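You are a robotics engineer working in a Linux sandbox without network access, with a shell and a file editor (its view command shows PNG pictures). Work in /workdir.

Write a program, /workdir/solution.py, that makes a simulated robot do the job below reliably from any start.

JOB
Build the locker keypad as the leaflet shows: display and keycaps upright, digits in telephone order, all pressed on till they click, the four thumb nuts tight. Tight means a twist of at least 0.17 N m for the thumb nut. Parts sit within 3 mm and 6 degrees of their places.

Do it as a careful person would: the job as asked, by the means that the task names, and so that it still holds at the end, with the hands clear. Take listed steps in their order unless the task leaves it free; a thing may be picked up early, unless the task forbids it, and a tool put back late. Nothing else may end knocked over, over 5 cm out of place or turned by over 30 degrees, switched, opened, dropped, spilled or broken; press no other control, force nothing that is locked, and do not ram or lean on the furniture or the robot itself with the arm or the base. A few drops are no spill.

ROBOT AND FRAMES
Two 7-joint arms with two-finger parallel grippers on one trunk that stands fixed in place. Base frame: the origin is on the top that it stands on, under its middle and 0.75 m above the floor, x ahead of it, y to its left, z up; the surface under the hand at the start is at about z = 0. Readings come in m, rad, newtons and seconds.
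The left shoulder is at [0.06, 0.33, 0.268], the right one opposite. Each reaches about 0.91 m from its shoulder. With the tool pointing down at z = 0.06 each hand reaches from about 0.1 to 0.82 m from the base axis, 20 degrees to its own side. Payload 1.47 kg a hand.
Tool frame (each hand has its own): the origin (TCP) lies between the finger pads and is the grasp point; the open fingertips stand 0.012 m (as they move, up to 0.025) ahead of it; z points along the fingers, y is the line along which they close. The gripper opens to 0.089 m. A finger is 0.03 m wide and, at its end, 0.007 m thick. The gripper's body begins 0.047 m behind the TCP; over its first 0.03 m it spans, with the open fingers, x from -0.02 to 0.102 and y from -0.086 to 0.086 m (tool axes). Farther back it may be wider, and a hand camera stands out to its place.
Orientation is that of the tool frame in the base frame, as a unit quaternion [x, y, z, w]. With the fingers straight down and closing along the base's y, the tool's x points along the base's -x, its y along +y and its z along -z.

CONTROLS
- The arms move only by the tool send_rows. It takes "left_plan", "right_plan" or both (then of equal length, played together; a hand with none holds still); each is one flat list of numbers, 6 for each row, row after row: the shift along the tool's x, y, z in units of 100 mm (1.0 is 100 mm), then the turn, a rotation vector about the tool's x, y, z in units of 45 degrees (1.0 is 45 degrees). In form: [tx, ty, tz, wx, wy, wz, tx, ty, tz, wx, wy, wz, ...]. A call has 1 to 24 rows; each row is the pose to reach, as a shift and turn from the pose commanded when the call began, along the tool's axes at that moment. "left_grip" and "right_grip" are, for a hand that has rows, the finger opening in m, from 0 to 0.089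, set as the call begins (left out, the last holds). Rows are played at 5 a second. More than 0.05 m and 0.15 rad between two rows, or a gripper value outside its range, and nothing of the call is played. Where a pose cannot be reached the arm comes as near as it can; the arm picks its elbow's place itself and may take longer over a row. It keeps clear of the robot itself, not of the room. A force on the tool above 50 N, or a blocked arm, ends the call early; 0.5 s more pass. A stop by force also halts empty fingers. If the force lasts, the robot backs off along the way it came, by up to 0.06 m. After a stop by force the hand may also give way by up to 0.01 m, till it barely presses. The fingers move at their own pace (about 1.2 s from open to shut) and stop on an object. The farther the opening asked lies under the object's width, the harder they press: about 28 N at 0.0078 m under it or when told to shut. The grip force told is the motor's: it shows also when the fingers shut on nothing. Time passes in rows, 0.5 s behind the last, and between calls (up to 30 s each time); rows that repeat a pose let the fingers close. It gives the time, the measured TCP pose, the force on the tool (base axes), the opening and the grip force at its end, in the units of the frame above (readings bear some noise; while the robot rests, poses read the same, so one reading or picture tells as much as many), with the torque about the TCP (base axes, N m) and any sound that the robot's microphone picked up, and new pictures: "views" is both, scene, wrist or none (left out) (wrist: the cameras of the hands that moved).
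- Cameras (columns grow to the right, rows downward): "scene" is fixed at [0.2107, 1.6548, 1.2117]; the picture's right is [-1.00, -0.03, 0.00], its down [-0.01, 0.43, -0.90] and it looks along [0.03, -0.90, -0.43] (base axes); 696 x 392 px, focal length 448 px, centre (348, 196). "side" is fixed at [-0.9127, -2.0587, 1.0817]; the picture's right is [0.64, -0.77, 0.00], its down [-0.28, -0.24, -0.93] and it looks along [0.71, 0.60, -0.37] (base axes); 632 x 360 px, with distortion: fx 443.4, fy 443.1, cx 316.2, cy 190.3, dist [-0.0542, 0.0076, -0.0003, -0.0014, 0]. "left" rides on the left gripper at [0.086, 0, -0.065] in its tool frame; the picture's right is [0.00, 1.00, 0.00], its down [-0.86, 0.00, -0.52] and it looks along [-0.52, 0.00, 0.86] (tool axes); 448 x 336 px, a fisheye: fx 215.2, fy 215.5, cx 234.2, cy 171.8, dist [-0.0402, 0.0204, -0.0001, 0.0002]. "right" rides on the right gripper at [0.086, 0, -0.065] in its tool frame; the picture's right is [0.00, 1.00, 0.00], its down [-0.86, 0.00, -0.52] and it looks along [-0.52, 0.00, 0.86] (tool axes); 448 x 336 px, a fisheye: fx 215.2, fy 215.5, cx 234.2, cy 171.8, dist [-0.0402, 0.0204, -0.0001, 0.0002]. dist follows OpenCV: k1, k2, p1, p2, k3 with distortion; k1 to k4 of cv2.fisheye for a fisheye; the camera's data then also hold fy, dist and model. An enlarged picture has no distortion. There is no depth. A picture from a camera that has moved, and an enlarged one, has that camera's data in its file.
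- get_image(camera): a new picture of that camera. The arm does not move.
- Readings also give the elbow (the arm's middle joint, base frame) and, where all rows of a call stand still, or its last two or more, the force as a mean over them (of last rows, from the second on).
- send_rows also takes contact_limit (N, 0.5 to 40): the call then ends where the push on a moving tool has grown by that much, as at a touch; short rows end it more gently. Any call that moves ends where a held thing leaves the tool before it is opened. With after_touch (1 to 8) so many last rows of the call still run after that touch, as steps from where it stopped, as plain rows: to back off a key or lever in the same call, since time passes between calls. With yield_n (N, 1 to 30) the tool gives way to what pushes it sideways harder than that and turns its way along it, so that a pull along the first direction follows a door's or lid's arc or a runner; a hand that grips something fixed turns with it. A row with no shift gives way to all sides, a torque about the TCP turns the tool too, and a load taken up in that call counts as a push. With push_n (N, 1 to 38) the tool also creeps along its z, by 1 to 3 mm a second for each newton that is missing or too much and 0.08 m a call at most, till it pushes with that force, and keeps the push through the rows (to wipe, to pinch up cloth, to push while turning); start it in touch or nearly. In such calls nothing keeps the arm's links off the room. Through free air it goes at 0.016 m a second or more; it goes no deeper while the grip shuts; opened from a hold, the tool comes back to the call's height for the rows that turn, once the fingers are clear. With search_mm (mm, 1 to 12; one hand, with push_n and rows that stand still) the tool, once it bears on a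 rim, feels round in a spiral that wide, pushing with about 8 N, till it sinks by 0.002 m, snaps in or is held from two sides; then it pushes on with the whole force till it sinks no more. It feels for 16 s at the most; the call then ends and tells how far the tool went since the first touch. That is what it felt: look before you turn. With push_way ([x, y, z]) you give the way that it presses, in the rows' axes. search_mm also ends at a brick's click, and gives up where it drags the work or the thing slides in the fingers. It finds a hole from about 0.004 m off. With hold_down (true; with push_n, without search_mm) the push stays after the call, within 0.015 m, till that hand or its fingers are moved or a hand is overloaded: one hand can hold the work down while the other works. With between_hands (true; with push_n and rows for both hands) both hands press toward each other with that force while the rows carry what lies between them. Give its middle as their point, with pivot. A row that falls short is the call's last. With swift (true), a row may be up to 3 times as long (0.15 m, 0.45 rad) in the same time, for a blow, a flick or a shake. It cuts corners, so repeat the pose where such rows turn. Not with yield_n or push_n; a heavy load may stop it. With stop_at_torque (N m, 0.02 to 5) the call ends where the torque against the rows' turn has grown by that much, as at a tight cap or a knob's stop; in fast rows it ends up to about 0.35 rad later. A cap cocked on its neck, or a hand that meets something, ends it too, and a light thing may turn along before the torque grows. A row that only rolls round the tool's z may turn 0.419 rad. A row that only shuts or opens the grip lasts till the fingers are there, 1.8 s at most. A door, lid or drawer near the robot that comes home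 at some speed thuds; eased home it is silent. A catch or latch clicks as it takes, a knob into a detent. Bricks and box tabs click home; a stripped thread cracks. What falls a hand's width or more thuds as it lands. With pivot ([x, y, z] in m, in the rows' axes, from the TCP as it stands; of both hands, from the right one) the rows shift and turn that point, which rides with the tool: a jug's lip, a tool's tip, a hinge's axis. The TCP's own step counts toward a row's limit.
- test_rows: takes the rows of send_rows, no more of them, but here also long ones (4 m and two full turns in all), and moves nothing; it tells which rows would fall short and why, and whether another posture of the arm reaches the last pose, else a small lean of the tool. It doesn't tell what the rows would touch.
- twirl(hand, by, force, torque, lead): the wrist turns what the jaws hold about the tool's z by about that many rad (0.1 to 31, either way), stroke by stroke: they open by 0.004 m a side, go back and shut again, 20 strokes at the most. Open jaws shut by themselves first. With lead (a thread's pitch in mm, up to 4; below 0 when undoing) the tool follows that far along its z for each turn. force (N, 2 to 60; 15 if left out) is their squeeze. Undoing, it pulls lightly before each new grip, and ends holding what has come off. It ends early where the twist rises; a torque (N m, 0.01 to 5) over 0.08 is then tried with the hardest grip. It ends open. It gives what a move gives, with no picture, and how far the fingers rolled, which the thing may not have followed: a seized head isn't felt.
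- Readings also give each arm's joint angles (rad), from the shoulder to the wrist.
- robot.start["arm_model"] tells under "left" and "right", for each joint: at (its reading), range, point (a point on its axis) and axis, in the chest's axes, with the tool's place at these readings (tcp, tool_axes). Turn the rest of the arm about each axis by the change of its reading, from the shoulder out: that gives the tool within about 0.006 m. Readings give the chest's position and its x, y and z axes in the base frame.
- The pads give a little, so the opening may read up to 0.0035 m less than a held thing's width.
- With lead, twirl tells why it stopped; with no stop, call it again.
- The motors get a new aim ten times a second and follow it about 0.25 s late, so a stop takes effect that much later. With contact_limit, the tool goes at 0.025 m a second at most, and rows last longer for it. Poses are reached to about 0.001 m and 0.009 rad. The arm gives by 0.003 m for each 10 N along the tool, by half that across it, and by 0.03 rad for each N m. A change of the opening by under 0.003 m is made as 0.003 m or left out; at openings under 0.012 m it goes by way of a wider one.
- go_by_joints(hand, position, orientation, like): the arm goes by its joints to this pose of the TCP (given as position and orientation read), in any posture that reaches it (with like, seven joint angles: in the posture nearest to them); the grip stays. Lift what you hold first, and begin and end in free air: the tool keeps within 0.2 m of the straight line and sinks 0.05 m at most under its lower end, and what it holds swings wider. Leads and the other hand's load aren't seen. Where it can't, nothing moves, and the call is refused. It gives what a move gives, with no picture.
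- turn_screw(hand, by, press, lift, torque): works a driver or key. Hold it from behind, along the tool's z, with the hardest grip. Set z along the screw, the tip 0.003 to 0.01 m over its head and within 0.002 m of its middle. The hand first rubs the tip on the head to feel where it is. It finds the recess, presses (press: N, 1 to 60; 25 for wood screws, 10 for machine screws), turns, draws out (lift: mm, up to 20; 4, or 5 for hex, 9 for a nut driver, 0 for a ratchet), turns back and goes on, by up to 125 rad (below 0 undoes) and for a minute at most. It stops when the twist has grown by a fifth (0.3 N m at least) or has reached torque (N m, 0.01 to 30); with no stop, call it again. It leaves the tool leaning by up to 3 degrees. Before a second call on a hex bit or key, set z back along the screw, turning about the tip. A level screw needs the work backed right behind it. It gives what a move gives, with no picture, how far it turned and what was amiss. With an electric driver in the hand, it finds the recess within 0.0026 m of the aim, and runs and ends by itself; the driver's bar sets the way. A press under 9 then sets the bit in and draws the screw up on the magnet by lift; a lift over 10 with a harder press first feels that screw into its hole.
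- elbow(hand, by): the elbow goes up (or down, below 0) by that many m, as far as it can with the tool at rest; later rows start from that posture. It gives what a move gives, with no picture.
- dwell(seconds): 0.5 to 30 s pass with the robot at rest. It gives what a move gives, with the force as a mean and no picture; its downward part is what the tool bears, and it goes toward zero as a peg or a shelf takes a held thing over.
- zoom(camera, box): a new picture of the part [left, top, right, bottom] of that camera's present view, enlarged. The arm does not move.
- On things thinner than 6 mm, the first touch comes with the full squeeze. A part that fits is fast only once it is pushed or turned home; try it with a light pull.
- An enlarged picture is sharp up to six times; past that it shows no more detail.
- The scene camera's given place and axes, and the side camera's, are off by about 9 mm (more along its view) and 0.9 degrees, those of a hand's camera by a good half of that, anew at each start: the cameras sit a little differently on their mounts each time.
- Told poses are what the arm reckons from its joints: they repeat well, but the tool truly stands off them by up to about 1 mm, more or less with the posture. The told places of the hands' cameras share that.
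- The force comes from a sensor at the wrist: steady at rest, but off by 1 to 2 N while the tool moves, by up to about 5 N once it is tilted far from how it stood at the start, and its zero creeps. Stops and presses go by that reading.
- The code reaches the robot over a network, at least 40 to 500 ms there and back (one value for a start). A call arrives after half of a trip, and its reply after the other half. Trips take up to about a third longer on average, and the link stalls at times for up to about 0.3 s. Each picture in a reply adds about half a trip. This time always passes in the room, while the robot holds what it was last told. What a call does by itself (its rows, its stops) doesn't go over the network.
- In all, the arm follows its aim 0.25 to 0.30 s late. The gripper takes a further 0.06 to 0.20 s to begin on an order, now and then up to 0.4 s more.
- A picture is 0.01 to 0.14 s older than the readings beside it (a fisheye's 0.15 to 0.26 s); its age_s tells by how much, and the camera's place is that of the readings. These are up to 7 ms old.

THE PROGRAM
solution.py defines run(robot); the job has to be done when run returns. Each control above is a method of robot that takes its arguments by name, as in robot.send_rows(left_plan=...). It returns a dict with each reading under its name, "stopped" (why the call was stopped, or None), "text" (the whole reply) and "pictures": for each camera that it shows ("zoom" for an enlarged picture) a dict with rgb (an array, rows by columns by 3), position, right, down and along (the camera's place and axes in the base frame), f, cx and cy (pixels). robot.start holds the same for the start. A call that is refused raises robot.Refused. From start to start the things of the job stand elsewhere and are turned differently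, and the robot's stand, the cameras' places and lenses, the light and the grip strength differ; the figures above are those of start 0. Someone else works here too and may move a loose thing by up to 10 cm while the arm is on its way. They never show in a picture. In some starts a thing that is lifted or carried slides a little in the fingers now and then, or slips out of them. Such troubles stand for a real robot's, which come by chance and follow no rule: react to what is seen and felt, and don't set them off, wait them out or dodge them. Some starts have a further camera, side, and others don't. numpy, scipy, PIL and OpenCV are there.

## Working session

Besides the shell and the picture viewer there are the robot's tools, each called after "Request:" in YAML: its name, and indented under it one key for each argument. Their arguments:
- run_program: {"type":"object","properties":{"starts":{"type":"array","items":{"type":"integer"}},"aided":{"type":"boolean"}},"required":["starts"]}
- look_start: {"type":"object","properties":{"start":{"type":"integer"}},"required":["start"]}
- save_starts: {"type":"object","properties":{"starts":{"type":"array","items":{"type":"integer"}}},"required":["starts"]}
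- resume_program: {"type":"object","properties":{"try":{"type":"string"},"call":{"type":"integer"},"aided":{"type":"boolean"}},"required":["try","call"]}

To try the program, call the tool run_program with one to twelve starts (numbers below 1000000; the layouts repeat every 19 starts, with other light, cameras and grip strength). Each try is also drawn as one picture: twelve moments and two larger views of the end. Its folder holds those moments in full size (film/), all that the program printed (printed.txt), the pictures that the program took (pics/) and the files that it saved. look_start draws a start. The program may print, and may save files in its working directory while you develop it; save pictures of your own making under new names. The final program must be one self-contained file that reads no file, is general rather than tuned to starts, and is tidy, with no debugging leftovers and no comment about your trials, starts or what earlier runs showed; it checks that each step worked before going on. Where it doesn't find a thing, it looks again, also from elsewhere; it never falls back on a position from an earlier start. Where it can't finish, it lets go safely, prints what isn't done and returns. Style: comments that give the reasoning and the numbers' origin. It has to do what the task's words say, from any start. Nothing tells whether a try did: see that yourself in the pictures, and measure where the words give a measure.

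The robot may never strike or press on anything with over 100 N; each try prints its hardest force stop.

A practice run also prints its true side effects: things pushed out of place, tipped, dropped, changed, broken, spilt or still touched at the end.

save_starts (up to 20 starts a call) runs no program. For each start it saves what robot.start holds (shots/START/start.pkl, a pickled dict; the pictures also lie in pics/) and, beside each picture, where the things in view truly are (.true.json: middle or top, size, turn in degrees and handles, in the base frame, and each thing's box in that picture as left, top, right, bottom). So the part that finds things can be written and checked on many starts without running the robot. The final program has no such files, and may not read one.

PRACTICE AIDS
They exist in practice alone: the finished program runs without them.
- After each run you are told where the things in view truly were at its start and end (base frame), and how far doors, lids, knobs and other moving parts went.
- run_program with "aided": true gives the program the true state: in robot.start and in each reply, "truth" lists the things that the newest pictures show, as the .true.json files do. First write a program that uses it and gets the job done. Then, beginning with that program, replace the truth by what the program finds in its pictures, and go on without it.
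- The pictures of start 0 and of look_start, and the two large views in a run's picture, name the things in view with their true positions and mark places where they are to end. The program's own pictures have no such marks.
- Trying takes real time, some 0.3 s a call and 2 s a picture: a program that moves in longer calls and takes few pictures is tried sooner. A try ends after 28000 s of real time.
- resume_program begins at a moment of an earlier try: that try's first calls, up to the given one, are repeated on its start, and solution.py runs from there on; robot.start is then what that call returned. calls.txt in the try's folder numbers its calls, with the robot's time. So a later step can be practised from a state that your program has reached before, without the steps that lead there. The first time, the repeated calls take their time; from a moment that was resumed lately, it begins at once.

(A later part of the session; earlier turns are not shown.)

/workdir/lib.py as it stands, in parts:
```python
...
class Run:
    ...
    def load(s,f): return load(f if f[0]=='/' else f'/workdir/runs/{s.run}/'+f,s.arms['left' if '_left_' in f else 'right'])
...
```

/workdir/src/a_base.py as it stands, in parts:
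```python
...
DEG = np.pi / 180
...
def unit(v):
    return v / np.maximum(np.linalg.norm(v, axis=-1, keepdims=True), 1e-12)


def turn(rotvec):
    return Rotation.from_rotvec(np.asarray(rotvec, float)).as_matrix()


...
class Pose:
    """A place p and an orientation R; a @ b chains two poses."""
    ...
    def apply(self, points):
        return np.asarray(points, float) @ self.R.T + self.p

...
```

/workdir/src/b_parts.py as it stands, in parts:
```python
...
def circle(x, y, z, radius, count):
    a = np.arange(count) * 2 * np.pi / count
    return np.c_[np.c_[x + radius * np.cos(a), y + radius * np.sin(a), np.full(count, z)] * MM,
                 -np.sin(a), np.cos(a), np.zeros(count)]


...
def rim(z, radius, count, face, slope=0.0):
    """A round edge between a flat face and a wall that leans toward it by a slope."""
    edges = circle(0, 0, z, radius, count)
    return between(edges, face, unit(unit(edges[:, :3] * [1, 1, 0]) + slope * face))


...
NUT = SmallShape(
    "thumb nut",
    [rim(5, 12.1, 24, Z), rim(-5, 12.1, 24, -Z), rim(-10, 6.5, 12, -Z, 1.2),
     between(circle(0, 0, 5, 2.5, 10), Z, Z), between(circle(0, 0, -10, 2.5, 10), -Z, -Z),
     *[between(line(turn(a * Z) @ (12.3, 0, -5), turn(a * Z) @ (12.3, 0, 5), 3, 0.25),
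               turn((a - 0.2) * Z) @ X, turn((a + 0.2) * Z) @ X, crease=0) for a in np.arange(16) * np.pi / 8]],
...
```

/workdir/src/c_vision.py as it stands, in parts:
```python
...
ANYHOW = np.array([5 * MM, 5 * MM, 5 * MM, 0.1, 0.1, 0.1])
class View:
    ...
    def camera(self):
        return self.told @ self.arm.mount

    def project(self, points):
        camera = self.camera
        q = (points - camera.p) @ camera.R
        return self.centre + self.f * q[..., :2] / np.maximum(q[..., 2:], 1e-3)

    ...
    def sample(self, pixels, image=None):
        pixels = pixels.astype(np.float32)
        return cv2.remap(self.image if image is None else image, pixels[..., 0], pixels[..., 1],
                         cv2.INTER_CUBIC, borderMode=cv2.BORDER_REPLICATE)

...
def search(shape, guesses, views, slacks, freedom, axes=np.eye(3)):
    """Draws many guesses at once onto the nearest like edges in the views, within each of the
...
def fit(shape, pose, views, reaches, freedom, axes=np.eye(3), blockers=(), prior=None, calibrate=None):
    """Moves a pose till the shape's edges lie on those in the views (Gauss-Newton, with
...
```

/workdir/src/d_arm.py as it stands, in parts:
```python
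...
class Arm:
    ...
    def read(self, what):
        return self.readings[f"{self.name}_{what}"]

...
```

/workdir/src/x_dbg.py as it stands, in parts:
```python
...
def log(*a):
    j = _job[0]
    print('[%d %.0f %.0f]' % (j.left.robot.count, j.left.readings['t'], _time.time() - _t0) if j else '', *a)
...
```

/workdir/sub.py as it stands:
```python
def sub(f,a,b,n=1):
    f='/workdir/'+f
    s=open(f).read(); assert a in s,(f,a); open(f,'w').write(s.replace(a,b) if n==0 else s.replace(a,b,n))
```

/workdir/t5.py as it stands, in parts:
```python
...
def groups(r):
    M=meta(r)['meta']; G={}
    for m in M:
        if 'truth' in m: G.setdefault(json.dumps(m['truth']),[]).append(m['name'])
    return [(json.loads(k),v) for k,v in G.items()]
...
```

View /tmp/m.jpg

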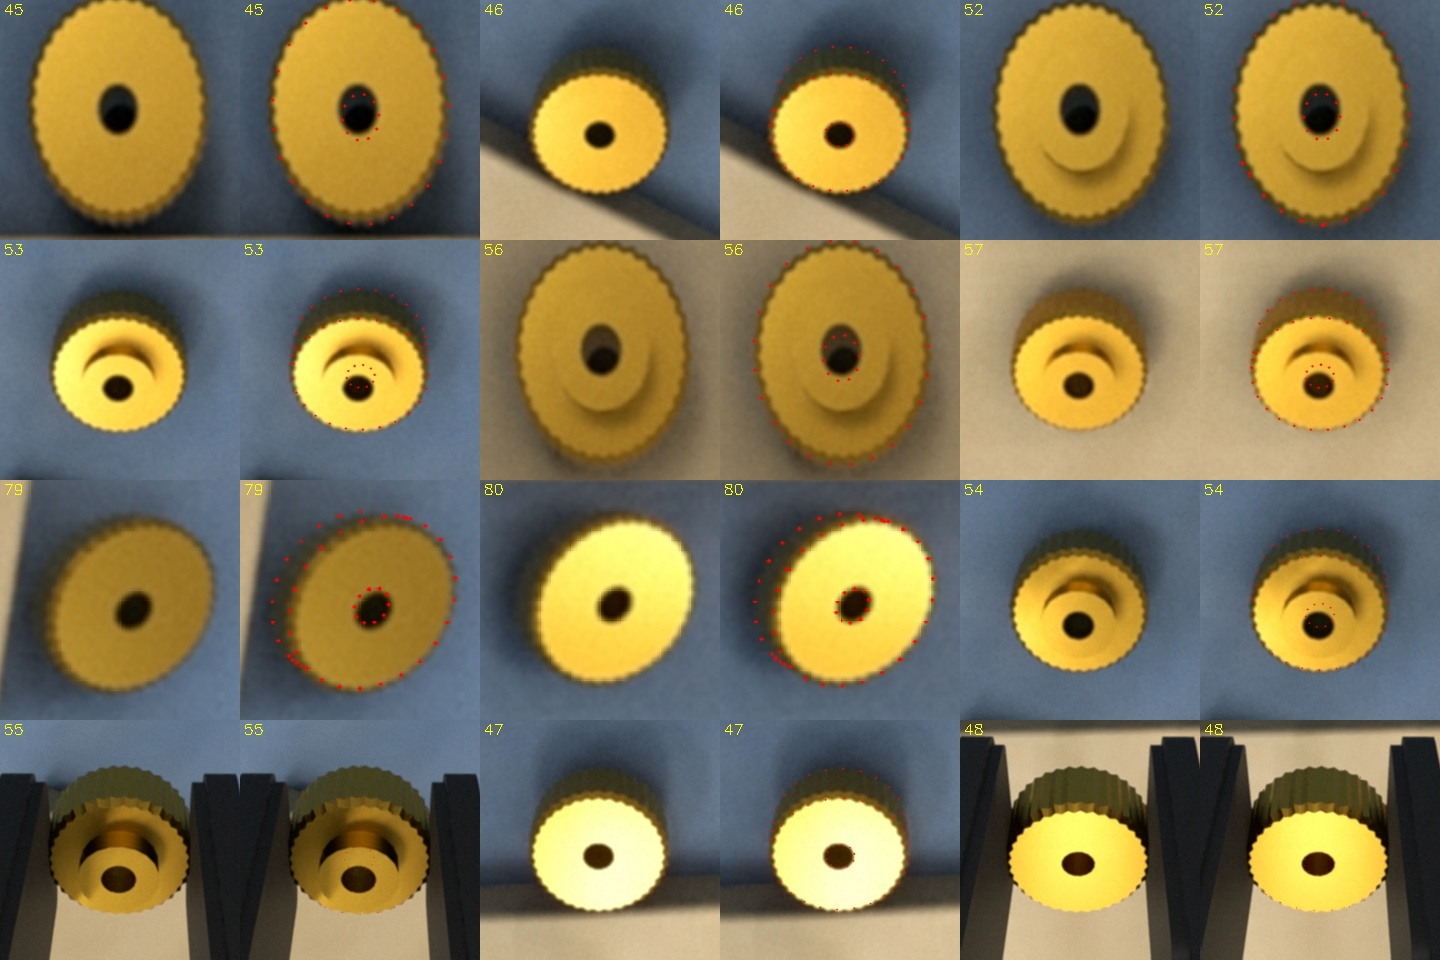

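```bash
cd /workdir; for s in 43 47; do grep -E "TROUBLE|HEARD|set down|=====|seated|twirl" runs/031_start$s/log.txt | cut -c1-130 | awk '{printf "%s\n",$0}' | sed 's/| yaw.*//' | tr '\n' ';' | cut -c1-3000; echo; echo; done; sed -n '/===== thumb/,/CHECKPOINT/p' runs/031_start47/log.txt | head -36 | cut -c1-210
```

```text
[50 108 217] ===== circuit board right (359.26 -110.76 13.42 ;[73 142 291] seated (0.60 -0.05 14.27 ;[74 146 296] ===== display left (488.17 436.05 16.00 ;[96 182 378] ===== front plate left (369.72 316.05 22.58 ;[117 216 455] seated (0.01 -0.06 29.07 ;[117 216 455] ===== thumb nut left (324.64 494.48 16.00 ;twirl t 335.0 left [224.5  15.2  68.2] F [-0.01, 0.3, 0.19] M [-0.04, -0.01, 0.01] open 0.038 gf 0.1 STOP the twist at the wrist r;[157 338 794] ===== thumb nut left (175.24 256.29 16.00 ;[171 360 839] set down (401.67 241.04 51.20 ;[187 386 885] TROUBLE the left arm was stopped in row 7 (left hand): the held thing left the tool; the commanded pose is now the m;[204 420 959] ===== thumb nut left (170.64 428.70 16.00 ;[221 439 1001] set down (433.26 472.72 44.65 ;twirl t 551.7 left [228.2 147.   68.4] F [0.43, 0.03, -0.28] M [-0.01, 0.07, -0.01] open 0.0376 gf 0.0  {'fingers rolled': 1.501, ;twirl t 588.0 left [227.9 147.   66.6] F [0.27, 0.01, 0.29] M [0.0, 0.02, -0.01] open 0.0369 gf 0.0 STOP the twist at the wrist ro;[272 591 1404] ===== thumb nut left (348.60 247.40 16.00 ;twirl t 733.7 left [500.3  12.   70. ] F [0.23, -0.1, 0.13] M [0.0, 0.02, 0.01] open 0.0372 gf 0.0 STOP the twist at the wrist ros;[328 737 1786] ===== thumb nut left (169.17 499.90 16.00 ;twirl t 892.1 left [501.4 144.8  69.4] F [0.21, -0.12, 0.38] M [0.05, 0.03, 0.01] open 0.0372 gf 0.1 STOP the twist at the wrist r;[392 901 2271] ===== keycap right (366.76 -257.56 16.00 ;[413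 934 2359] ===== keycap right (396.36 -335.55 19.14 ;[435 972 2443] ===== keycap right (310.08 -384.62 16.00 ;[466 1028 2583] ===== keycap right (470.33 -279.91 19.42 ;[488 1064 2661] ===== keycap right (244.42 -213.82 16.00 ;[511 1101 2738] ===== keycap right (488.61 -328.04 18.59 ;[533 1141 2816] ===== keycap right (228.67 -283.17 18.25 ;[560 1180 2879] ===== keycap right (200.57 -335.74 19.26 ;[581 1211 2931] TROUBLE the keycap has slid in the fingers;[582 1214 2936] set down (372.19 -88.18 50.82 ;[603 1242 2997] ===== keycap right (526.44 -236.02 16.00 ;[625 1294 3077] ===== keycap right (370.76 -89.39 16.00 ;[649 1332 3144] ===== keycap left (180.77 46.39 16.00 ;[673 1379 3237] ===== keycap right (170.61 -219.61 16.00 ;[686 1398 3265] set down (393.21 -113.07 51.27 ;[716 1450 3355] ===== keycap right (558.79 -355.58 16.00 ;[727 1468 3382] set down (471.10 -329.51 43.78 ;[743 1492 3421] set down (471.43 -328.00 44.06 ;


[51 123 236] ===== circuit board right (359.01 -111.10 13.71 ;[72 159 308] seated (0.27 0.39 14.31 ;[73 165 316] ===== display left (516.07 478.80 16.00 ;[94 204 408] ===== front plate left (370.19 315.56 22.64 ;[115 243 494] seated (0.82 0.36 29.21 ;[115 243 494] ===== thumb nut left (267.76 524.33 16.00 ;twirl t 374.8 left [224.5  15.6  69. ] F [-0.18, -0.39, 0.31] M [0.04, -0.04, 0.0] open 0.0382 gf 0.1 STOP the twist at the wrist ;[155 378 853] ===== thumb nut left (191.71 501.38 16.00 ;[165 390 886] TROUBLE the thumb nut cannot be gripped where it lies;[183 438 968] ===== thumb nut left (184.31 271.37 16.00 ;[187 444 1013] TROUBLE the thumb nut cannot be gripped where it lies;[204 514 1119] ===== thumb nut left (167.91 223.81 16.00 ;[225 536 1174] TROUBLE the left arm has no free way;[227 540 1182] set down (405.22 249.24 42.29 ;[250 596 1291] =====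 thumb nut left (407.66 250.96 16.00 ;twirl t 724.7 left [225.5 148.9  69.5] F [-0.58, -0.42, 0.14] M [0.01, -0.13, 0.0] open 0.0382 gf 0.1 STOP the twist at the wrist ;[290 728 1611] ===== thumb nut left (191.12 500.59 16.00 ;[306 760 1665] TROUBLE the left arm has no free way;[308 764 1677] set down (422.83 487.46 46.18 ;[332 826 1806] ===== thumb nut left (183.31 270.97 16.00 ;[344 852 1859] set down (402.91 250.24 44.66 ;twirl t 1016.4 left [497.7  13.6  69.1] F [-0.99, -0.01, 0.39] M [-0.03, -0.16, -0.01] open 0.0371 gf 0.2 STOP the twist at the wr;[403 1020 2341] ===== thumb nut left (427.18 489.33 16.00 ;twirl t 1178.8 left [499.4 145.7  70.2] F [-0.77, -0.28, 0.48] M [0.01, -0.12, 0.0] open 0.0374 gf 0.0 STOP the twist at the wrist;[461 1186 2744] ===== keycap right (402.72 -307.43 16.00 ;[483 1228 2822] ===== keycap right (264.26 -227.88 16.00 ;[506 1269 2891] ===== keycap right (254.55 -383.47 16.00 ;[534 1318 2981] ===== keycap right (471.39 -285.77 16.00 ;[557 1364 3063] ===== keycap right (477.10 -225.04 18.81 ;[580 1406 3144] ===== keycap right (230.11 -325.05 18.40 ;[605 1450 3219] ===== keycap right (204.63 -231.58 18.49 ;[622 1474 3257] TROUBLE the right arm has no free way;[624 1478 3261] set down (405.98 -128.36 46.14 ;[646 1513 3320] ===== keycap right (540.22 -383.00 16.00 ;[658 1545 3361] TROUBLE the keycap is not rightly in the fingers;[659 1548 3365] set down (446.22 -329.66 45.08 ;[679 1578 3421] ===== keycap right (175.89 -367.28 16.00 ;[694 1616 3470] set down (449.17 -230.76 44.99 ;[724 1674 3577] ===== keycap right (407.48 -132.70 16.00 ;[749 1722 3665] ===== keycap right (448.03 -330.91 16.00 ;[773 1769 3752] ===== keycap right (167.42 23.87 16.00 ;[784 1788 3784] set down (366.52 -88.95 43.93 ;[814 1850 3911] ===== keycap right (553.23 -313.22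 16.00 ;[836 1895 3996] ===== keycap right (559.79 -176.94 16.00 ;


[115 243 494] ===== thumb nut left (267.76 524.33 16.00 | yaw 3.64 lean 0.00 0.00)
[119 252 511] examine thumb nut (269.86 523.70 20.66 | yaw 5.26 lean 4.66 2.16) 0.76 2
[119 252 511] stud (-137, -66) [-42.54 277.46]
[119 252 514] grip 0.2 (270.34 521.95 41.20 | yaw -74.71 lean -168.74 -46.14) lean 5 hold (0.0 0.0 20.6 | p 0.0 r 0.0) 0.04
[121 257 523] last look (270.05 523.79 21.13 | yaw 5.51 lean 5.08 0.95) 0.88 0.92
[124 263 533] gripped 0.0245 [-0.18  0.   -0.18]
[126 266 541] hold (-0.2 0.0 20.4 | p 0.0 r 0.0) -> (0.9 0.3 19.3 | p 0.1 r 0.2) 0.77
[129 274 563]    elbow
[130 275 565] hold (0.9 0.3 19.3 | p 0.1 r 0.2) -> (1.3 0.2 18.1 | p -0.9 r 0.5) 0.83
[132 275 570] keypad (361.76 79.42 11.89 | yaw 0.07 lean -0.00 -0.01) 0.91
[134 281 579]    rel (-0.02 0.13 14.21 | yaw 0.08 lean -0.06 -0.14) [0.2, -0.5, -0.1] 0
[135 282 582]    rel (0.29 -0.16 13.41 | yaw 0.08 lean -0.06 -0.14) [-0.2, -0.1, 0.6] 0
[136 288 604]    rel (0.50 2.14 6.40 | yaw -0.17 lean -0.41 0.14) [0.1, -1.3, 1.1] 0
[136 288 604]    rel (0.50 2.14 6.40 | yaw -0.17 lean -0.41 0.14) [0.1, -1.3, 1.1] 0
stroke t 296.0 left [223.4  16.8  69. ] F [-4.7, 2.2, 1.4] M [0.11, 0.06, 0.01] open 0.0241 gf 17.4  
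stroke t 306.5 left [224.6  15.5  68.9] F [0.1, -1.5, -2.6] M [0.01, -0.07, -0.03] open 0.0241 gf 17.5  
stroke t 316.2 left [224.9  15.5  69.8] F [-1.0, -0.8, 0.4] M [0.11, -0.05, 0.01] open 0.0241 gf 17.5  
stroke t 326.6 left [224.7  15.7  68.7] F [-2.7, 1.2, 0.3] M [0.14, 0.04, 0.02] open 0.0245 gf 17.2  
stroke t 336.5 left [224.8  15.5  69. ] F [-2.6, 1.4, 0.2] M [0.13, 0.04, 0.01] open 0.0248 gf 17.5  
stroke t 346.5 left [225.3  15.4  69.1] F [0.5, -1.6, -2.6] M [0.01, 0.02, -0.01] open 0.0248 gf 16.8  
stroke t 355.6 left [225.8  16.5  70.4] F [1.1, 1.7, 0.7] M [0.08, -0.07, -0.01] open 0.0241 gf 14.7 STOP stopped in row 16 (left hand): the torque grew by the amount asked; the commanded pose is  
twirl t 374.8 left [224.5  15.6  69. ] F [-0.18, -0.39, 0.31] M [0.04, -0.04, 0.0] open 0.0382 gf 0.1 STOP the twist at the wrist rose to the torque asked for {'fingers rolled': 0.716, 'strokes': 2}
[155 378 853] CHECKPOINT 155 5 rss 235 cpu 51
[155 378 853] ===== thumb nut left (191.71 501.38 16.00 | yaw -9.90 lean 0.00 0.00)
[160 390 870] examine thumb nut (188.42 501.34 12.64 | yaw 171.35 lean 2.56 -56.95) 0.61 2
[160 390 870] stud (-137, 66) [-28.25 291.75]
[161 390 877]    test: left hand would fall short: row 7, 8 (row 7: the arm would meet the robot's body; short by 0.009 m and 0.227 rad; another posture of the arm reaches the last po
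[162 390 879]    test: left hand would fall short: row 7, 8 (row 7: the arm would meet the robot's body; short by 0.004 m and 0.105 rad; another posture of the arm reaches the last po
[163 390 881]    test: left hand would fall short: row 8 (row 8: the arm would meet the robot's body; short by 0.046 m and 5.794 rad; another posture of the arm reaches the last pose)
[164 390 882]    test: left hand would fall short: row 7, 8 (row 7: joint 2, 4 at its end (1 is at the shoulder); short by 0.02 m and 5.288 rad; another posture of the arm reaches the
[165 390 886]    test: left hand would fall short: row 7, 8 (row 7: the arm would meet the robot's body; short by 0.048 m and 5.131 rad; another posture of the arm reaches the last po
[165 390 886] TROUBLE the thumb nut cannot be gripped where it lies
[181 422 938] find big keypad (360.53 79.98 10.06 | yaw -0.53 lean -0.01 0.00) 0.69
[181 422 945] survey (195.45 80.10 12.07 | yaw 0.11 lean -0.05 -0.02) [('k', [540.0, -383.0]), ('k', [228.0, -326.0]), ('k', [166.0, 24.0]), ('k', [254.0, -383.0]), ('k', [176.0, -366.0]), ('k', [264.0, -228.0]
[183 438 968] ===== thumb nut left (184.31 271.37 16.00 | yaw 11.95 lean 0.00 0.00)
[187 444 980] examine thumb nut (180.74 271.29 7.55 | yaw -2.81 lean -0.01 -3.24) 0.79 2
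```

```bash
cd /workdir; python3 - <<'E'
import re,glob
for s in (43,47):
    cur=None;out=[]
    for l in open(f'runs/031_start{s}/log.txt'):
        if '=====' in l: cur=l.split('=====')[1].split('(')[0].strip()[:7]; out.append([cur])
        m=re.search(r'rel \((\S+) (\S+) (\S+) .*\[(.*)\] (\d)',l)
        if m: out[-1].append('(%.1f,%.1f,%.1f F%.0f s%s)'%(*map(float,m.groups()[:3]),float(m.group(4).split(',')[2]),m.group(5)))
        m=re.search(r'board \((\S+) (\S+) (\S+) .*\) (\S+)',l)
        if m and '=====' not in l and 'find' not in l: out[-1].append('B[%s %s %s %s]'%m.groups())
        m=re.search(r'keypad \(.*\) (\S+)',l)
        if m and 'find' not in l and out: out[-1].append('K'+m.group(1))
    for o in out: print(' '.join(o))
E
```

```text
circuit K0.85 (0.1,-0.5,18.5 F-1 s0) (0.3,-0.1,-1.0 F0 s0) (0.3,-0.1,-1.0 F0 s0) (0.3,-0.1,-1.0 F0 s0) K0.95
display K0.88 B[-0.02 0.03 -0.03 1.0] (0.4,0.3,12.6 F-1 s0) (0.3,0.1,1.1 F0 s0) (0.3,0.1,1.1 F0 s0) (0.1,0.2,-0.6 F21 s1)
front p K0.91 (0.3,-0.3,19.2 F-4 s0) (0.0,-0.1,0.6 F-2 s0) (0.0,-0.1,0.6 F-2 s0) (0.0,-0.1,0.6 F-2 s0) K0.97
thumb n K0.96 (-0.2,-0.1,14.7 F-1 s0) (0.5,0.2,11.5 F1 s0) (0.0,0.2,5.1 F1 s0) (0.0,0.2,5.1 F1 s0)
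thumb n
thumb n K0.94 (-0.2,-0.1,15.1 F-0 s0) (-1.0,0.1,11.3 F-0 s0) (0.9,0.5,4.5 F0 s0) (0.9,0.5,4.5 F0 s0)
thumb n K0.84 (-0.1,-0.2,15.4 F-0 s0) (0.2,-0.9,5.7 F0 s0) (0.2,-0.9,5.7 F0 s0) (0.2,-0.9,5.7 F0 s0)
thumb n K0.95 (-0.3,-0.5,14.3 F-0 s0) (0.1,-0.1,13.1 F0 s0) (0.6,1.0,6.5 F1 s0) (0.6,1.0,6.5 F1 s0)
keycap  K0.93 B[0.12 0.44 0.00 1.0] (0.1,-0.1,11.6 F-0 s0) (-0.6,0.4,0.8 F0 s0) (-0.6,0.4,0.8 F0 s0) (-0.7,0.6,-0.8 F17 s1)
keycap  K0.97 B[-0.08 0.23 -0.00 0.8] (0.3,-0.2,10.2 F0 s0) (-0.5,-0.5,0.3 F1 s0) (-0.5,-0.5,0.3 F1 s0) (-0.7,0.2,-0.9 F17 s1)
keycap  K0.92 B[-0.09 -0.35 -0.02 0.91] (-0.1,0.4,11.2 F0 s0) (0.5,1.2,3.3 F2 s0) (0.5,1.2,3.3 F2 s0) (5.1,6.6,0.3 F22 s0) K0.82 B[-0.34 -0.36 -0.02 0.96] (0.5,0.1,10.4 F1 s0) (0.5,0.6,0.1 F2 s0) (0.5,0.6,0.1 F2 s0) (0.7,0.2,-1.6 F16 s1)
keycap  K0.98 B[0.21 0.24 -0.02 0.98] (-0.4,-0.3,10.4 F1 s0) (-0.2,0.1,0.3 F2 s0) (-0.2,0.1,0.3 F2 s0) (-0.4,0.8,-0.9 F17 s1)
keycap  K0.95 B[0.28 0.46 -0.01 0.95] (0.1,-0.4,11.1 F1 s0) (-0.4,0.3,0.7 F1 s0) (-0.4,0.3,0.7 F1 s0) (-0.5,0.3,-0.7 F16 s1)
keycap  K0.98 B[-0.31 -0.03 -0.03 1.0] (0.5,0.3,11.0 F0 s0) (0.8,0.3,0.3 F1 s0) (0.8,0.3,0.3 F1 s0) (1.2,0.3,-0.6 F17 s1)
keycap  K0.95 B[-0.05 0.16 -0.00 0.95] (0.4,0.2,10.3 F0 s0) (0.1,-0.8,0.9 F1 s0) (0.1,-0.8,0.9 F1 s0) (0.1,-1.0,-0.7 F17 s1)
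keycap  K0.91 B[0.18 0.17 0.00 0.7]
keycap  K0.94 B[0.16 -0.16 -0.02 1.0] (0.1,0.3,10.8 F1 s0) (0.4,0.1,0.6 F2 s0) (0.4,0.1,0.6 F2 s0) (0.3,0.9,-0.3 F17 s1)
keycap  K0.95 B[0.12 -0.03 0.00 0.4] (0.1,-0.6,10.7 F1 s0) (-0.8,-0.4,0.3 F1 s0) (-0.8,-0.4,0.3 F1 s0) (-1.1,-0.0,-1.0 F18 s1)
keycap  K0.96 B[-0.14 0.22 -0.01 0.8] (0.2,0.4,10.4 F0 s0) (0.0,-0.1,0.5 F1 s0) (0.0,-0.1,0.5 F1 s0) (-0.1,-0.9,-0.4 F15 s1)
keycap  K0.87 B[-0.19 -0.14 -0.00 0.4] (-0.3,0.2,10.4 F0 s0) (0.7,0.2,0.2 F1 s0) (0.7,0.2,0.2 F1 s0) (1.1,-0.1,-1.0 F19 s1)
keycap  K0.91 B[0.00 -0.79 -0.01 0.4] (-0.5,0.3,11.4 F0 s0) (0.1,0.0,0.9 F0 s0) (0.1,0.0,0.9 F0 s0) (0.7,0.4,-0.3 F17 s1)
circuit K0.93 (0.3,-0.4,18.0 F-2 s0) (0.4,-0.1,-0.1 F-2 s0) (0.4,-0.1,-0.1 F-2 s0) (0.4,-0.1,-0.1 F-2 s0) K0.94
display K0.85 B[-0.05 0.02 -0.03 1.0] (0.3,-0.0,12.8 F-0 s0) (0.4,-0.1,1.1 F1 s0) (0.4,-0.1,1.1 F1 s0) (0.8,-0.2,-0.7 F22 s1)
front p K0.98 (-0.1,-0.3,18.9 F-4 s0) (1.0,0.5,1.0 F-3 s0) (1.0,0.5,1.0 F-3 s0) (1.0,0.5,1.0 F-3 s0) K0.87
thumb n K0.91 (-0.0,0.1,14.2 F-0 s0) (0.3,-0.2,13.4 F1 s0) (0.5,2.1,6.4 F1 s0) (0.5,2.1,6.4 F1 s0)
thumb n
thumb n
thumb n
thumb n K0.91 (0.2,-0.0,15.2 F0 s0) (0.3,0.8,13.3 F1 s0) (-1.2,-0.1,6.1 F1 s0) (-1.2,-0.1,6.1 F1 s0)
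thumb n
thumb n K0.9 (0.0,0.2,15.3 F0 s0) (0.5,0.1,13.5 F1 s0) (1.9,-0.1,7.3 F1 s0) (1.9,-0.1,7.3 F1 s0)
thumb n K0.92 (0.1,-0.4,15.0 F0 s0) (0.1,0.8,6.1 F1 s0) (0.1,0.8,6.1 F1 s0) (0.1,0.8,6.1 F1 s0)
keycap  K0.8 B[0.79 0.01 -0.01 1.0] (0.1,0.4,11.3 F0 s0) (0.4,0.9,0.1 F1 s0) (0.4,0.9,0.1 F1 s0) (1.0,0.7,-1.4 F17 s1)
keycap  K0.89 B[-0.81 0.68 -0.01 1.0] (-0.1,0.4,11.2 F0 s0) (0.1,-0.1,0.7 F1 s0) (0.1,-0.1,0.7 F1 s0) (0.2,-0.4,-0.4 F17 s1)
keycap  K0.95 B[0.03 0.03 -0.01 1.0] (-0.9,-0.5,10.4 F0 s0) (-0.7,-0.5,0.9 F1 s0) (-0.7,-0.5,0.9 F1 s0) (-0.3,-0.7,-0.4 F17 s1)
keycap  K0.99 B[-0.12 0.06 -0.02 1.0] (0.1,0.1,10.6 F0 s0) (0.1,0.5,1.2 F1 s0) (0.1,0.5,1.2 F1 s0) (0.1,0.2,-0.2 F19 s1)
keycap  K0.96 B[-0.13 0.30 -0.01 1.0] (-0.4,-0.4,10.6 F0 s0) (-0.2,-0.3,0.6 F2 s0) (-0.2,-0.3,0.6 F2 s0) (-0.0,-0.5,-0.6 F16 s1)
keycap  K0.76 B[-0.10 -0.18 -0.00 0.4] (-0.1,0.2,11.5 F0 s0) (0.9,0.1,0.2 F1 s0) (0.9,0.1,0.2 F1 s0) (1.2,0.2,-1.3 F17 s1)
keycap 
keycap 
keycap  K0.96 B[-0.05 -0.02 -0.00 1.0] (0.0,1.1,11.0 F-0 s0) (0.0,0.8,1.8 F1 s0) (0.0,0.8,1.8 F1 s0) (-0.1,0.6,0.6 F17 s1)
keycap  K0.96 B[0.06 -0.39 -0.00 0.8] (1.3,-0.1,11.3 F0 s0) (0.8,0.3,0.7 F2 s0) (0.8,0.3,0.7 F2 s0) (1.2,1.1,-0.6 F17 s1)
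keycap  K0.9 B[0.84 -0.45 0.01 0.4] (0.4,-0.5,11.2 F0 s0) (0.6,-0.6,0.2 F2 s0) (0.6,-0.6,0.2 F2 s0) (0.8,-1.1,-1.1 F18 s1)
keycap  K0.86 B[0.19 -0.15 -0.01 0.95] (0.8,-0.2,10.9 F1 s0) (1.1,0.6,0.4 F2 s0) (1.1,0.6,0.4 F2 s0) (1.0,0.8,-0.6 F16 s1)
keycap  K0.93 B[0.40 0.01 0.01 0.3] (0.1,0.3,10.6 F0 s0) (0.7,0.6,0.6 F1 s0) (0.7,0.6,0.6 F1 s0) (1.1,0.6,-0.6 F17 s1)
keycap  K0.84 B[-0.13 -0.25 -0.00 0.4] (-0.5,-0.4,11.5 F0 s0) (0.3,0.5,0.8 F1 s0) (0.3,0.5,0.8 F1 s0) (0.8,1.1,-0.3 F18 s1)
```

```bash
cd /workdir; for f in runs/03[01]_*/log.txt; do echo $f $(grep -o "survey ([^|]*" $f | cut -c9- | tr '\n' ';' | cut -c1-150); done; echo; grep -h -A1 gripped runs/031_*/log.txt | grep -A1 "gripped 0.02[345]" | grep hold | cut -c1-120; echo; sed -n '/^\[157 338/,/^\[204 420/p' runs/031_start43/log.txt | cut -c1-260; grep -B6 -A3 "has slid" runs/031_start43/log.txt | cut -c1-200; sed -n '/^\[716 /,$p' runs/031_start43/log.txt | grep -E "hold|grip|set down" | cut -c1-200
```

```text
runs/030_start0/log.txt 200.44 -20.77 11.70 ;
runs/030_start4/log.txt
runs/030_start7/log.txt 200.83 -21.12 12.06 ;
runs/031_start38/log.txt 201.58 -20.21 11.18 ;200.77 -20.91 10.99 ;200.79 -21.00 10.94 ;200.80 -20.63 10.89 ;
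runs/031_start42/log.txt 200.46 179.73 11.80 ;200.44 180.04 11.72 ;200.89 179.96 11.67 ;200.38 180.07 11.45 ;
runs/031_start43/log.txt 200.28 76.58 11.99 ;200.52 79.94 12.00 ;200.85 80.25 12.21 ;
runs/031_start45/log.txt
runs/031_start47/log.txt 195.31 80.22 12.07 ;195.45 80.10 12.07 ;196.17 80.02 12.20 ;195.44 80.10 12.23 ;195.98 80.16 12.22 ;195.58 80.06 12.31 ;195.68 80.43 12.38 ;
runs/031_start50/log.txt 201.92 174.72 12.01 ;
runs/031_start52/log.txt
runs/031_start54/log.txt 200.59 180.76 11.87 ;200.70 180.57 11.69 ;200.89 180.98 11.69 ;200.87 180.97 11.70 ;200.67 180.91 11.56 ;

[127 244 531] hold (-0.6 0.0 20.6 | p 0.0 r 0.0) -> (0.0 0.2 20.4 | p 0.8 r 0.3) 0.9
[166 361 853] hold (-0.5 0.0 20.2 | p 0.0 r 0.0) -> (1.6 -0.8 18.0 | p -6.5 r -0.1) 0.94
[222 398 818] hold (-0.6 0.0 20.1 | p 0.0 r 0.0) -> (0.8 0.4 19.0 | p -5.3 r 0.3) 0.81
[267 534 1200] hold (-0.1 0.0 20.6 | p -10.0 r 0.0) -> (1.1 0.0 18.9 | p -12.5 r -0.1) 0.91
[285 562 1258] hold (-0.5 0.0 21.2 | p 0.0 r 0.0) -> (-1.6 -0.5 23.0 | p 3.5 r -0.2) 0.85
[128 235 496] hold (-0.2 0.0 20.6 | p 0.0 r 0.0) -> (1.1 -0.0 19.2 | p -1.2 r -0.0) 0.74
[170 360 838] hold (-10.3 -0.0 26.2 | p 90.0 r 0.0) -> (-10.3 0.3 26.6 | p 92.8 r 0.7) 0.88
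[220 439 1000] hold (0.3 -0.0 23.3 | p -10.0 r 0.0) -> (0.2 -0.8 22.8 | p -12.4 r 0.1) 0.66
[239 468 1055] hold (0.3 0.0 20.5 | p 0.0 r 0.0) -> (0.9 -0.9 19.9 | p -1.5 r 0.1) 0.84
[284 607 1439] hold (0.2 0.0 20.7 | p 0.0 r 0.0) -> (0.7 0.2 20.2 | p 0.6 r 0.0) 0.84
[341 758 1823] hold (0.2 0.0 20.9 | p 0.0 r 0.0) -> (2.5 -0.5 18.6 | p -1.1 r 0.4) 0.81
[126 266 541] hold (-0.2 0.0 20.4 | p 0.0 r 0.0) -> (0.9 0.3 19.3 | p 0.1 r 0.2) 0.77
[222 536 1165] hold (-3.3 0.0 21.1 | p 10.0 r 0.0) -> (-2.9 0.4 20.1 | p 5.2 r 0.1) 0.84
[261 614 1325] hold (-0.5 0.0 20.8 | p 0.0 r 0.0) -> (-0.1 0.0 20.4 | p 0.5 r -0.2) 0.73
[306 760 1663] hold (-3.3 -0.0 23.7 | p 0.0 r 0.0) -> (-3.6 -0.1 24.1 | p -0.5 r 0.3) 0.8
[344 852 1859] hold (10.7 -0.0 20.7 | p -20.0 r 0.0) -> (10.3 -0.2 20.2 | p -22.0 r -0.1) 0.69
[360 880 1914] hold (0.5 0.0 20.8 | p 0.0 r 0.0) -> (1.3 -0.1 20.2 | p -0.2 r 0.3) 0.77
[414 1040 2382] hold (0.0 0.0 20.6 | p 0.0 r 0.0) -> (0.3 -0.4 20.9 | p -0.5 r 0.0) 0.77
[160 312 650] hold (-5.3 -0.0 21.0 | p 0.0 r 0.0) -> (-4.2 0.8 19.9 | p 0.4 r -0.0) 0.68
[203 444 999] hold (0.5 0.0 24.1 | p 0.0 r 0.0) -> (-1.2 0.2 25.4 | p 8.3 r -0.1) 0.78
[219 470 1052] hold (-0.4 0.0 23.5 | p 0.0 r 0.0) -> (-1.5 0.2 25.2 | p 7.6 r -0.2) 0.65
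[235 496 1104] hold (-0.2 0.0 23.8 | p 0.0 r 0.0) -> (-1.0 0.3 25.6 | p 7.0 r -0.6) 0.77
[251 522 1157] hold (0.6 0.0 23.9 | p 0.0 r 0.0) -> (0.4 0.4 24.8 | p 0.6 r 0.2) 0.74
[293 604 1318] hold (3.0 0.0 21.2 | p 0.0 r 0.0) -> (4.1 0.0 19.3 | p -3.0 r -0.1) 0.81
[339 692 1505] hold (0.2 -0.0 21.3 | p 10.0 r 0.0) -> (0.2 -0.4 20.4 | p 3.0 r 0.1) 0.81
[374 759 1632] hold (-0.3 0.0 21.2 | p 0.0 r 0.0) -> (0.5 -0.3 20.4 | p 0.1 r -0.0) 0.71

[157 338 794] CHECKPOINT 157 5 rss 233 cpu 51
[157 338 794] ===== thumb nut left (175.24 256.29 16.00 | yaw 0.71 lean 0.00 0.00)
[162 344 807] examine thumb nut (174.07 255.75 11.37 | yaw 174.20 lean -2.88 -90.04) 0.51 2
[162 344 807] stud (-137, 66) [-27.97 292.03]
[163 344 821] grip 15.3 (162.70 245.50 35.23 | yaw 177.76 lean -155.94 5.52) lean 24 hold (-11.0 -0.0 26.1 | p 90.0 r 0.0) 0.033
[165 353 825] last look (174.23 255.79 11.94 | yaw 173.70 lean -3.64 -90.60) 0.83 0.78
[168 358 832] gripped 0.0239 [0.69 0.   0.12]
[170 360 838] hold (-10.3 -0.0 26.2 | p 90.0 r 0.0) -> (-10.3 0.3 26.6 | p 92.8 r 0.7) 0.88
[171 360 839] set down (401.67 241.04 51.20 | yaw 0.00 lean -0.00 0.00) lean 0 part (410.43 246.41 24.61 | yaw -130.74 lean 45.42 -80.91) drop 0
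[180 374 864] examine thumb nut (407.22 252.63 23.73 | yaw 36.30 lean -45.13 76.69) 0.46 2
[180 374 864] stud (-137, 66) [-27.97 292.03]
[181 374 870] grip 10.9 (422.50 261.65 43.14 | yaw 30.58 lean 66.65 -112.80) lean 49 hold (-3.0 0.0 26.1 | p -40.0 r 0.0) 0.04
[183 379 875] last look (407.14 252.52 24.09 | yaw 35.75 lean -44.55 76.23) 0.75 0.79
[186 384 881] gripped 0.0249 [ 0.61  0.   -0.25]
[187 386 885] TROUBLE the left arm was stopped in row 7 (left hand): the held thing left the tool; the commanded pose is now the measured one
[202 403 925] find big keypad (361.71 80.42 9.57 | yaw -0.29 lean -0.01 0.00) 0.7
[202 403 934] survey (200.52 79.94 12.00 | yaw -0.03 lean -0.06 0.00) [('k', [180.0, 48.0]), ('k', [198.0, -336.0]), ('k', [168.0, -220.0]), ('k', [560.0, -356.0]), ('k', [226.0, -282.0]), ('k', [310.0, -385.0]), ('k', [490.0, -328.0]), ('k', [472.0, -280.0]),
[204 420 959] ===== thumb nut left (170.64 428.70 16.00 | yaw 9.74 lean 0.00 0.00)
[573 1203 2909] gripped 0.0279 [-0.24 -0.   -0.12]
[575 1205 2914] hold (-0.2 0.0 27.0 | p -10.0 r 0.0) -> (-0.9 -0.3 26.7 | p -9.8 r 0.3) 1.0
[578 1210 2925]    elbow
[579 1211 2926] hold (-0.9 -0.3 26.7 | p -9.8 r 0.3) -> (0.0 -0.5 29.8 | p -9.7 r 0.1) 1.0
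[581 1211 2930] keypad (365.74 79.46 11.93 | yaw -0.52 lean -0.00 -0.01) 0.91
[581 1211 2931]    board (0.18 0.17 0.00 | yaw -0.02 lean 0.00 -0.00) 0.7
[581 1211 2931] TROUBLE the keycap has slid in the fingers
[582 1214 2936] set down (372.19 -88.18 50.82 | yaw -120.00 lean 151.55 -87.50) lean 5 part (370.43 -90.14 21.15 | yaw -30.05 lean 4.12 -2.22) drop 0
[589 1228 2956]    elbow
[603 1242 2986] find big keypad (364.96 79.97 9.99 | yaw -0.47 lean 0.00 0.00) 0.74
[720 1457 3366] grip 0.1 (557.21 -354.34 43.53 | yaw -108.61 lean 170.53 -57.43) lean 0 hold (0.0 0.0 24.1 | p 0.0 r 0.0) 0.044
[725 1466 3376] gripped 0.0279 [ 0.32 -0.   -0.51]
[727 1468 3381] hold (0.3 0.0 23.6 | p 0.0 r 0.0) -> (-0.4 -0.5 23.6 | p 0.5 r -0.0) 1.0
[727 1468 3382] set down (471.10 -329.51 43.78 | yaw 0.00 lean -0.00 0.00) lean 0 part (470.64 -329.88 20.14 | yaw -179.95 lean -0.52 -0.04) drop 0
[736 1482 3404] grip 0.2 (470.36 -329.15 43.25 | yaw -90.12 lean -179.67 0.38) lean 0 hold (0.0 0.0 24.1 | p 0.0 r 0.0) 0.044
[741 1490 3415] gripped 0.0279 [-0.72 -0.   -0.17]
[743 1492 3421] hold (-0.7 0.0 23.9 | p 0.0 r 0.0) -> (-1.9 -0.8 23.8 | p 0.9 r -0.2) 1.0
[743 1492 3421] set down (471.43 -328.00 44.06 | yaw 0.00 lean -0.00 0.00) lean 0 part (470.64 -329.88 20.27 | yaw 179.98 lean -0.93 -0.18) drop 0
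[752 1505 3443] grip 0.2 (470.65 -329.60 43.03 | yaw -90.04 lean -179.66 0.12) lean 0 hold (0.0 0.0 24.1 | p 0.0 r 0.0) 0.044
[757 1514 3454] gripped 0.0279 [-0.27 -0.   -0.03]
[759 1516 3458] hold (-0.3 0.0 24.1 | p 0.0 r 0.0) -> (-0.5 -0.8 24.0 | p 0.8 r 0.1) 1.0
[762 1523 3471] hold (-0.5 -0.8 24.0 | p 0.8 r 0.1) -> (-0.1 0.2 23.6 | p 1.0 r 0.1) 1.0
```

```bash
cd /workdir; cp -r src old/src_031; cat sub.py; python3 - <<'E'
from sub import sub
sub('src/b_parts.py','rim(5, 12.1, 24, Z), rim(-5, 12.1, 24, -Z)','rim(5, 12.2, 24, Z), rim(-5, 12.2, 24, -Z)')
s=open('src/c_wprints.py').read()
s+='''

def way_up(pose, views):
    """A nut's exact pose. Its disc looks the same from both sides, but the mouth of its dark
    hole lies 5 mm farther out on the side of the boss, which a slanting view shows."""
    def merit(pose, share):
        for view in views:
            facing = unit(view.camera.p - pose.p) @ pose.R[:, 2]
            rings = np.array([circle(0, 0, 5 if facing > 0 else -10, radius, 16)[:, :3] for radius in (1.6, 3.6)])
            hole, face = view.sample(view.project(pose.apply(rings)), view.tints)[..., 2].mean(1)
            share += abs(facing) * (face - hole) / len(views)
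        return share

    both = [fit(NUT, pose @ Pose(R=turn(over * X)), views, (3, 2), ANYHOW * 0.3) for over in (0, np.pi)]
    log('   way up', [round(merit(*b), 2) for b in both], [round(b[1], 2) for b in both])
    return max(both, key=lambda found: merit(*found))[0]
'''
open('src/c_wprints.py','w').write(s)
E
cat > t24.py <<'E'
from lib import *
for run in sorted(glob.glob('runs/031_*')):
    groups=[]
    for f in sorted(glob.glob(run+'/v*_examine.pkl')+glob.glob(run+'/v*_hold.pkl')):
        n=int(f.split('/v')[1][:3]); s,p,R=pickle.load(open(run+'/p%03d.pkl'%n,'rb'))
        if s!='thumb nut': continue
        if groups and np.allclose(groups[-1][1].p,p): groups[-1][2].append(f)
        else: groups.append([n,Pose(p,R),[f]])
    for n,pose,fs in groups:
        views=[load(f) for f in fs]
        print(run[-2:],n,fs[0][-9:-4],'z %.1f tilt %.0f'%(pose.p[2]*1000,pose.tilt/DEG),end=' ')
        q=way_up(pose,views)
        if abs(q.tilt-pose.tilt)>0.5: print('        FLIPPED z %.1f tilt %.0f'%(q.p[2]*1000,q.tilt/DEG))
E
python3 t24.py | sed 's/np.float64//g'
```

```text
def sub(f,a,b,n=1):
    f='/workdir/'+f
    s=open(f).read(); assert a in s,(f,a); open(f,'w').write(s.replace(a,b) if n==0 else s.replace(a,b,n))
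38 34 amine z 22.3 tilt 1     way up [(2.55), (1.73)] [(0.94), (0.79)]
38 37 _hold z 77.5 tilt 4     way up [(1.86), (0.54)] [(0.9), (0.65)]
38 38 _hold z 87.6 tilt 0     way up [(1.55), (0.56)] [(0.9), (0.65)]
38 41 amine z 21.5 tilt 5     way up [(2.44), (0.87)] [(0.76), (0.65)]
38 44 _hold z 78.2 tilt 4     way up [(2.09), (0.6)] [(0.94), (0.6)]
38 45 _hold z 87.3 tilt 1     way up [(1.75), (0.56)] [(0.9), (0.56)]
38 48 amine z 22.3 tilt 1     way up [(2.56), (1.38)] [(0.95), (0.7)]
38 66 amine z 22.3 tilt 6     way up [(2.55), (1.6)] [(0.94), (0.72)]
42 34 amine z 10.9 tilt 5     way up [(2.06), (0.96)] [(0.8), (0.66)]
42 45 amine z 9.9 tilt 4     way up [(2.21), (1.18)] [(0.79), (0.62)]
42 56 amine z 9.1 tilt 3     way up [(2.13), (1.37)] [(0.8), (0.69)]
42 67 amine z 10.1 tilt 1     way up [(2.41), (1.26)] [(0.93), (0.68)]
42 70 _hold z 66.6 tilt 5     way up [(1.5), (0.66)] [(0.84), (0.7)]
42 71 _hold z 86.8 tilt 1     way up [(1.68), (0.83)] [(0.9), (0.81)]
42 74 amine z 9.8 tilt 3     way up [(2.31), (1.21)] [(0.88), (0.71)]
42 77 _hold z 66.3 tilt 4     way up [(1.45), (0.8)] [(0.94), (0.74)]
42 78 amine z 21.4 tilt 6     way up [(2.38), (1.29)] [(0.97), (0.76)]
42 81 _hold z 74.4 tilt 6     way up [(1.23), (0.72)] [(0.91), (0.74)]
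42 82 _hold z 87.1 tilt 4     way up [(1.42), (0.74)] [(0.97), (0.83)]
43 34 amine z 21.3 tilt 6     way up [(2.15), (0.74)] [(0.76), (0.7)]
43 37 _hold z 77.3 tilt 7     way up [(1.97), (0.67)] [(0.84), (0.7)]
43 38 _hold z 86.1 tilt 0     way up [(1.88), (0.69)] [(0.9), (0.71)]
43 41 amine z 11.4 tilt 90     way up [(0.89), (0.66)] [(0.86), (0.72)]
43 44 _hold z 66.9 tilt 93     way up [(1.66), (0.69)] [(0.91), (0.83)]
43 45 amine z 23.7 tilt 89     way up [(0.72), (0.98)] [(0.71), (0.75)]
43 56 amine z 9.5 tilt 7     way up [(2.33), (1.17)] [(0.74), (0.63)]
43 59 _hold z 64.6 tilt 5     way up [(1.53), (0.69)] [(0.79), (0.66)]
43 60 amine z 21.3 tilt 6     way up [(2.29), (1.26)] [(0.94), (0.75)]
43 63 _hold z 76.7 tilt 7     way up [(1.67), (0.75)] [(0.9), (0.79)]
43 64 _hold z 84.2 tilt 0     way up [(1.94), (0.61)] [(0.94), (0.64)]
43 67 amine z 22.2 tilt 1     way up [(2.22), (1.25)] [(0.87), (0.73)]
43 70 _hold z 77.5 tilt 4     way up [(1.47), (0.7)] [(0.97), (0.74)]
43 71 _hold z 86.0 tilt 0     way up [(2.07), (0.64)] [(0.9), (0.77)]
43 74 amine z 7.7 tilt 4     way up [(2.08), (0.9)] [(0.72), (0.61)]
43 77 _hold z 65.9 tilt 6     way up [(2.08), (0.76)] [(0.87), (0.78)]
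43 78 _hold z 87.2 tilt 0     way up [(1.85), (0.76)] [(0.83), (0.79)]
47 34 amine z 20.7 tilt 5     way up [(2.09), (0.83)] [(0.77), (0.65)]
47 37 _hold z 77.6 tilt 5     way up [(1.71), (0.47)] [(0.83), (0.6)]
47 38 _hold z 87.9 tilt 1     way up [(1.82), (0.57)] [(0.9), (0.67)]
47 41 amine z 12.6 tilt 57     way up [(1.19), (0.6)] [(0.83), (0.63)]
47 51 amine z 7.6 tilt 3     way up [(1.83), (0.89)] [(0.71), (0.56)]
47 61 amine z 8.9 tilt 1     way up [(2.01), (1.05)] [(0.69), (0.55)]
47 64 _hold z 64.5 tilt 5     way up [(1.98), (0.5)] [(0.94), (0.7)]
47 73 amine z 22.0 tilt 5     way up [(2.0), (1.18)] [(0.88), (0.72)]
47 76 _hold z 77.7 tilt 5     way up [(1.46), (0.54)] [(0.83), (0.63)]
47 77 _hold z 85.3 tilt 1     way up [(1.74), (0.55)] [(0.9), (0.71)]
47 80 amine z 13.1 tilt 56     way up [(0.91), (0.68)] [(0.84), (0.69)]
47 83 _hold z 66.9 tilt 55     way up [(1.37), (0.57)] [(0.8), (0.69)]
47 92 amine z 7.5 tilt 2     way up [(1.94), (1.1)] [(0.82), (0.67)]
47 95 _hold z 65.3 tilt 1     way up [(1.36), (0.65)] [(0.78), (0.62)]
47 96 amine z 21.6 tilt 2     way up [(1.95), (1.38)] [(0.96), (0.83)]
47 99 _hold z 76.9 tilt 5     way up [(1.52), (0.64)] [(0.9), (0.74)]
47 100 _hold z 88.0 tilt 2     way up [(1.66), (0.68)] [(0.73), (0.74)]
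47 103 amine z 22.3 tilt 3     way up [(2.19), (1.38)] [(0.92), (0.76)]
47 106 _hold z 77.5 tilt 5     way up [(1.44), (0.57)] [(0.93), (0.71)]
47 107 _hold z 84.2 tilt 1     way up [(1.95), (0.58)] [(0.8), (0.76)]
54 45 amine z 8.3 tilt 5     way up [(2.28), (1.33)] [(0.72), (0.59)]
54 48 _hold z 64.4 tilt 4     way up [(2.14), (0.54)] [(0.74), (0.58)]
54 49 _hold z 86.7 tilt 1     way up [(1.78), (0.71)] [(0.76), (0.73)]
54 52 amine z 5.6 tilt 6     way up [(1.33), (2.34)] [(0.57), (0.59)]
        FLIPPED z 5.2 tilt 176
54 55 _hold z 59.5 tilt 2     way up [(0.22), (2.22)] [(0.78), (0.94)]
        FLIPPED z 59.3 tilt 178
54 56 amine z 18.5 tilt 6     way up [(1.47), (1.8)] [(0.78), (0.72)]
        FLIPPED z 18.5 tilt 175
54 59 _hold z 71.7 tilt 1     way up [(0.51), (1.84)] [(0.78), (0.94)]
        FLIPPED z 71.1 tilt 179
54 60 amine z 18.2 tilt 5     way up [(1.6), (2.16)] [(0.79), (0.78)]
        FLIPPED z 17.8 tilt 176
54 63 _hold z 70.9 tilt 1     way up [(0.29), (1.9)] [(0.83), (0.87)]
        FLIPPED z 70.4 tilt 179
54 64 amine z 18.5 tilt 6     way up [(1.66), (2.04)] [(0.81), (0.79)]
        FLIPPED z 18.3 tilt 175
54 67 _hold z 72.4 tilt 5     way up [(0.72), (1.25)] [(0.8), (0.72)]
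        FLIPPED z 72.0 tilt 175
54 68 _hold z 83.3 tilt 6     way up [(0.53), (1.82)] [(0.83), (0.94)]
        FLIPPED z 82.8 tilt 174
54 79 amine z 8.1 tilt 1     way up [(1.87), (1.08)] [(0.68), (0.51)]
54 82 _hold z 64.6 tilt 5     way up [(1.61), (0.68)] [(0.94), (0.7)]
54 83 _hold z 89.3 tilt 1     way up [(1.66), (0.66)] [(0.84), (0.67)]
54 94 amine z 8.9 tilt 1     way up [(1.92), (1.07)] [(0.74), (0.59)]
54 97 _hold z 64.4 tilt 5     way up [(2.11), (0.57)] [(0.91), (0.75)]
54 106 amine z 22.2 tilt 5     way up [(2.53), (1.57)] [(0.91), (0.69)]
54 109 _hold z 77.9 tilt 5     way up [(1.53), (0.4)] [(0.87), (0.49)]
```

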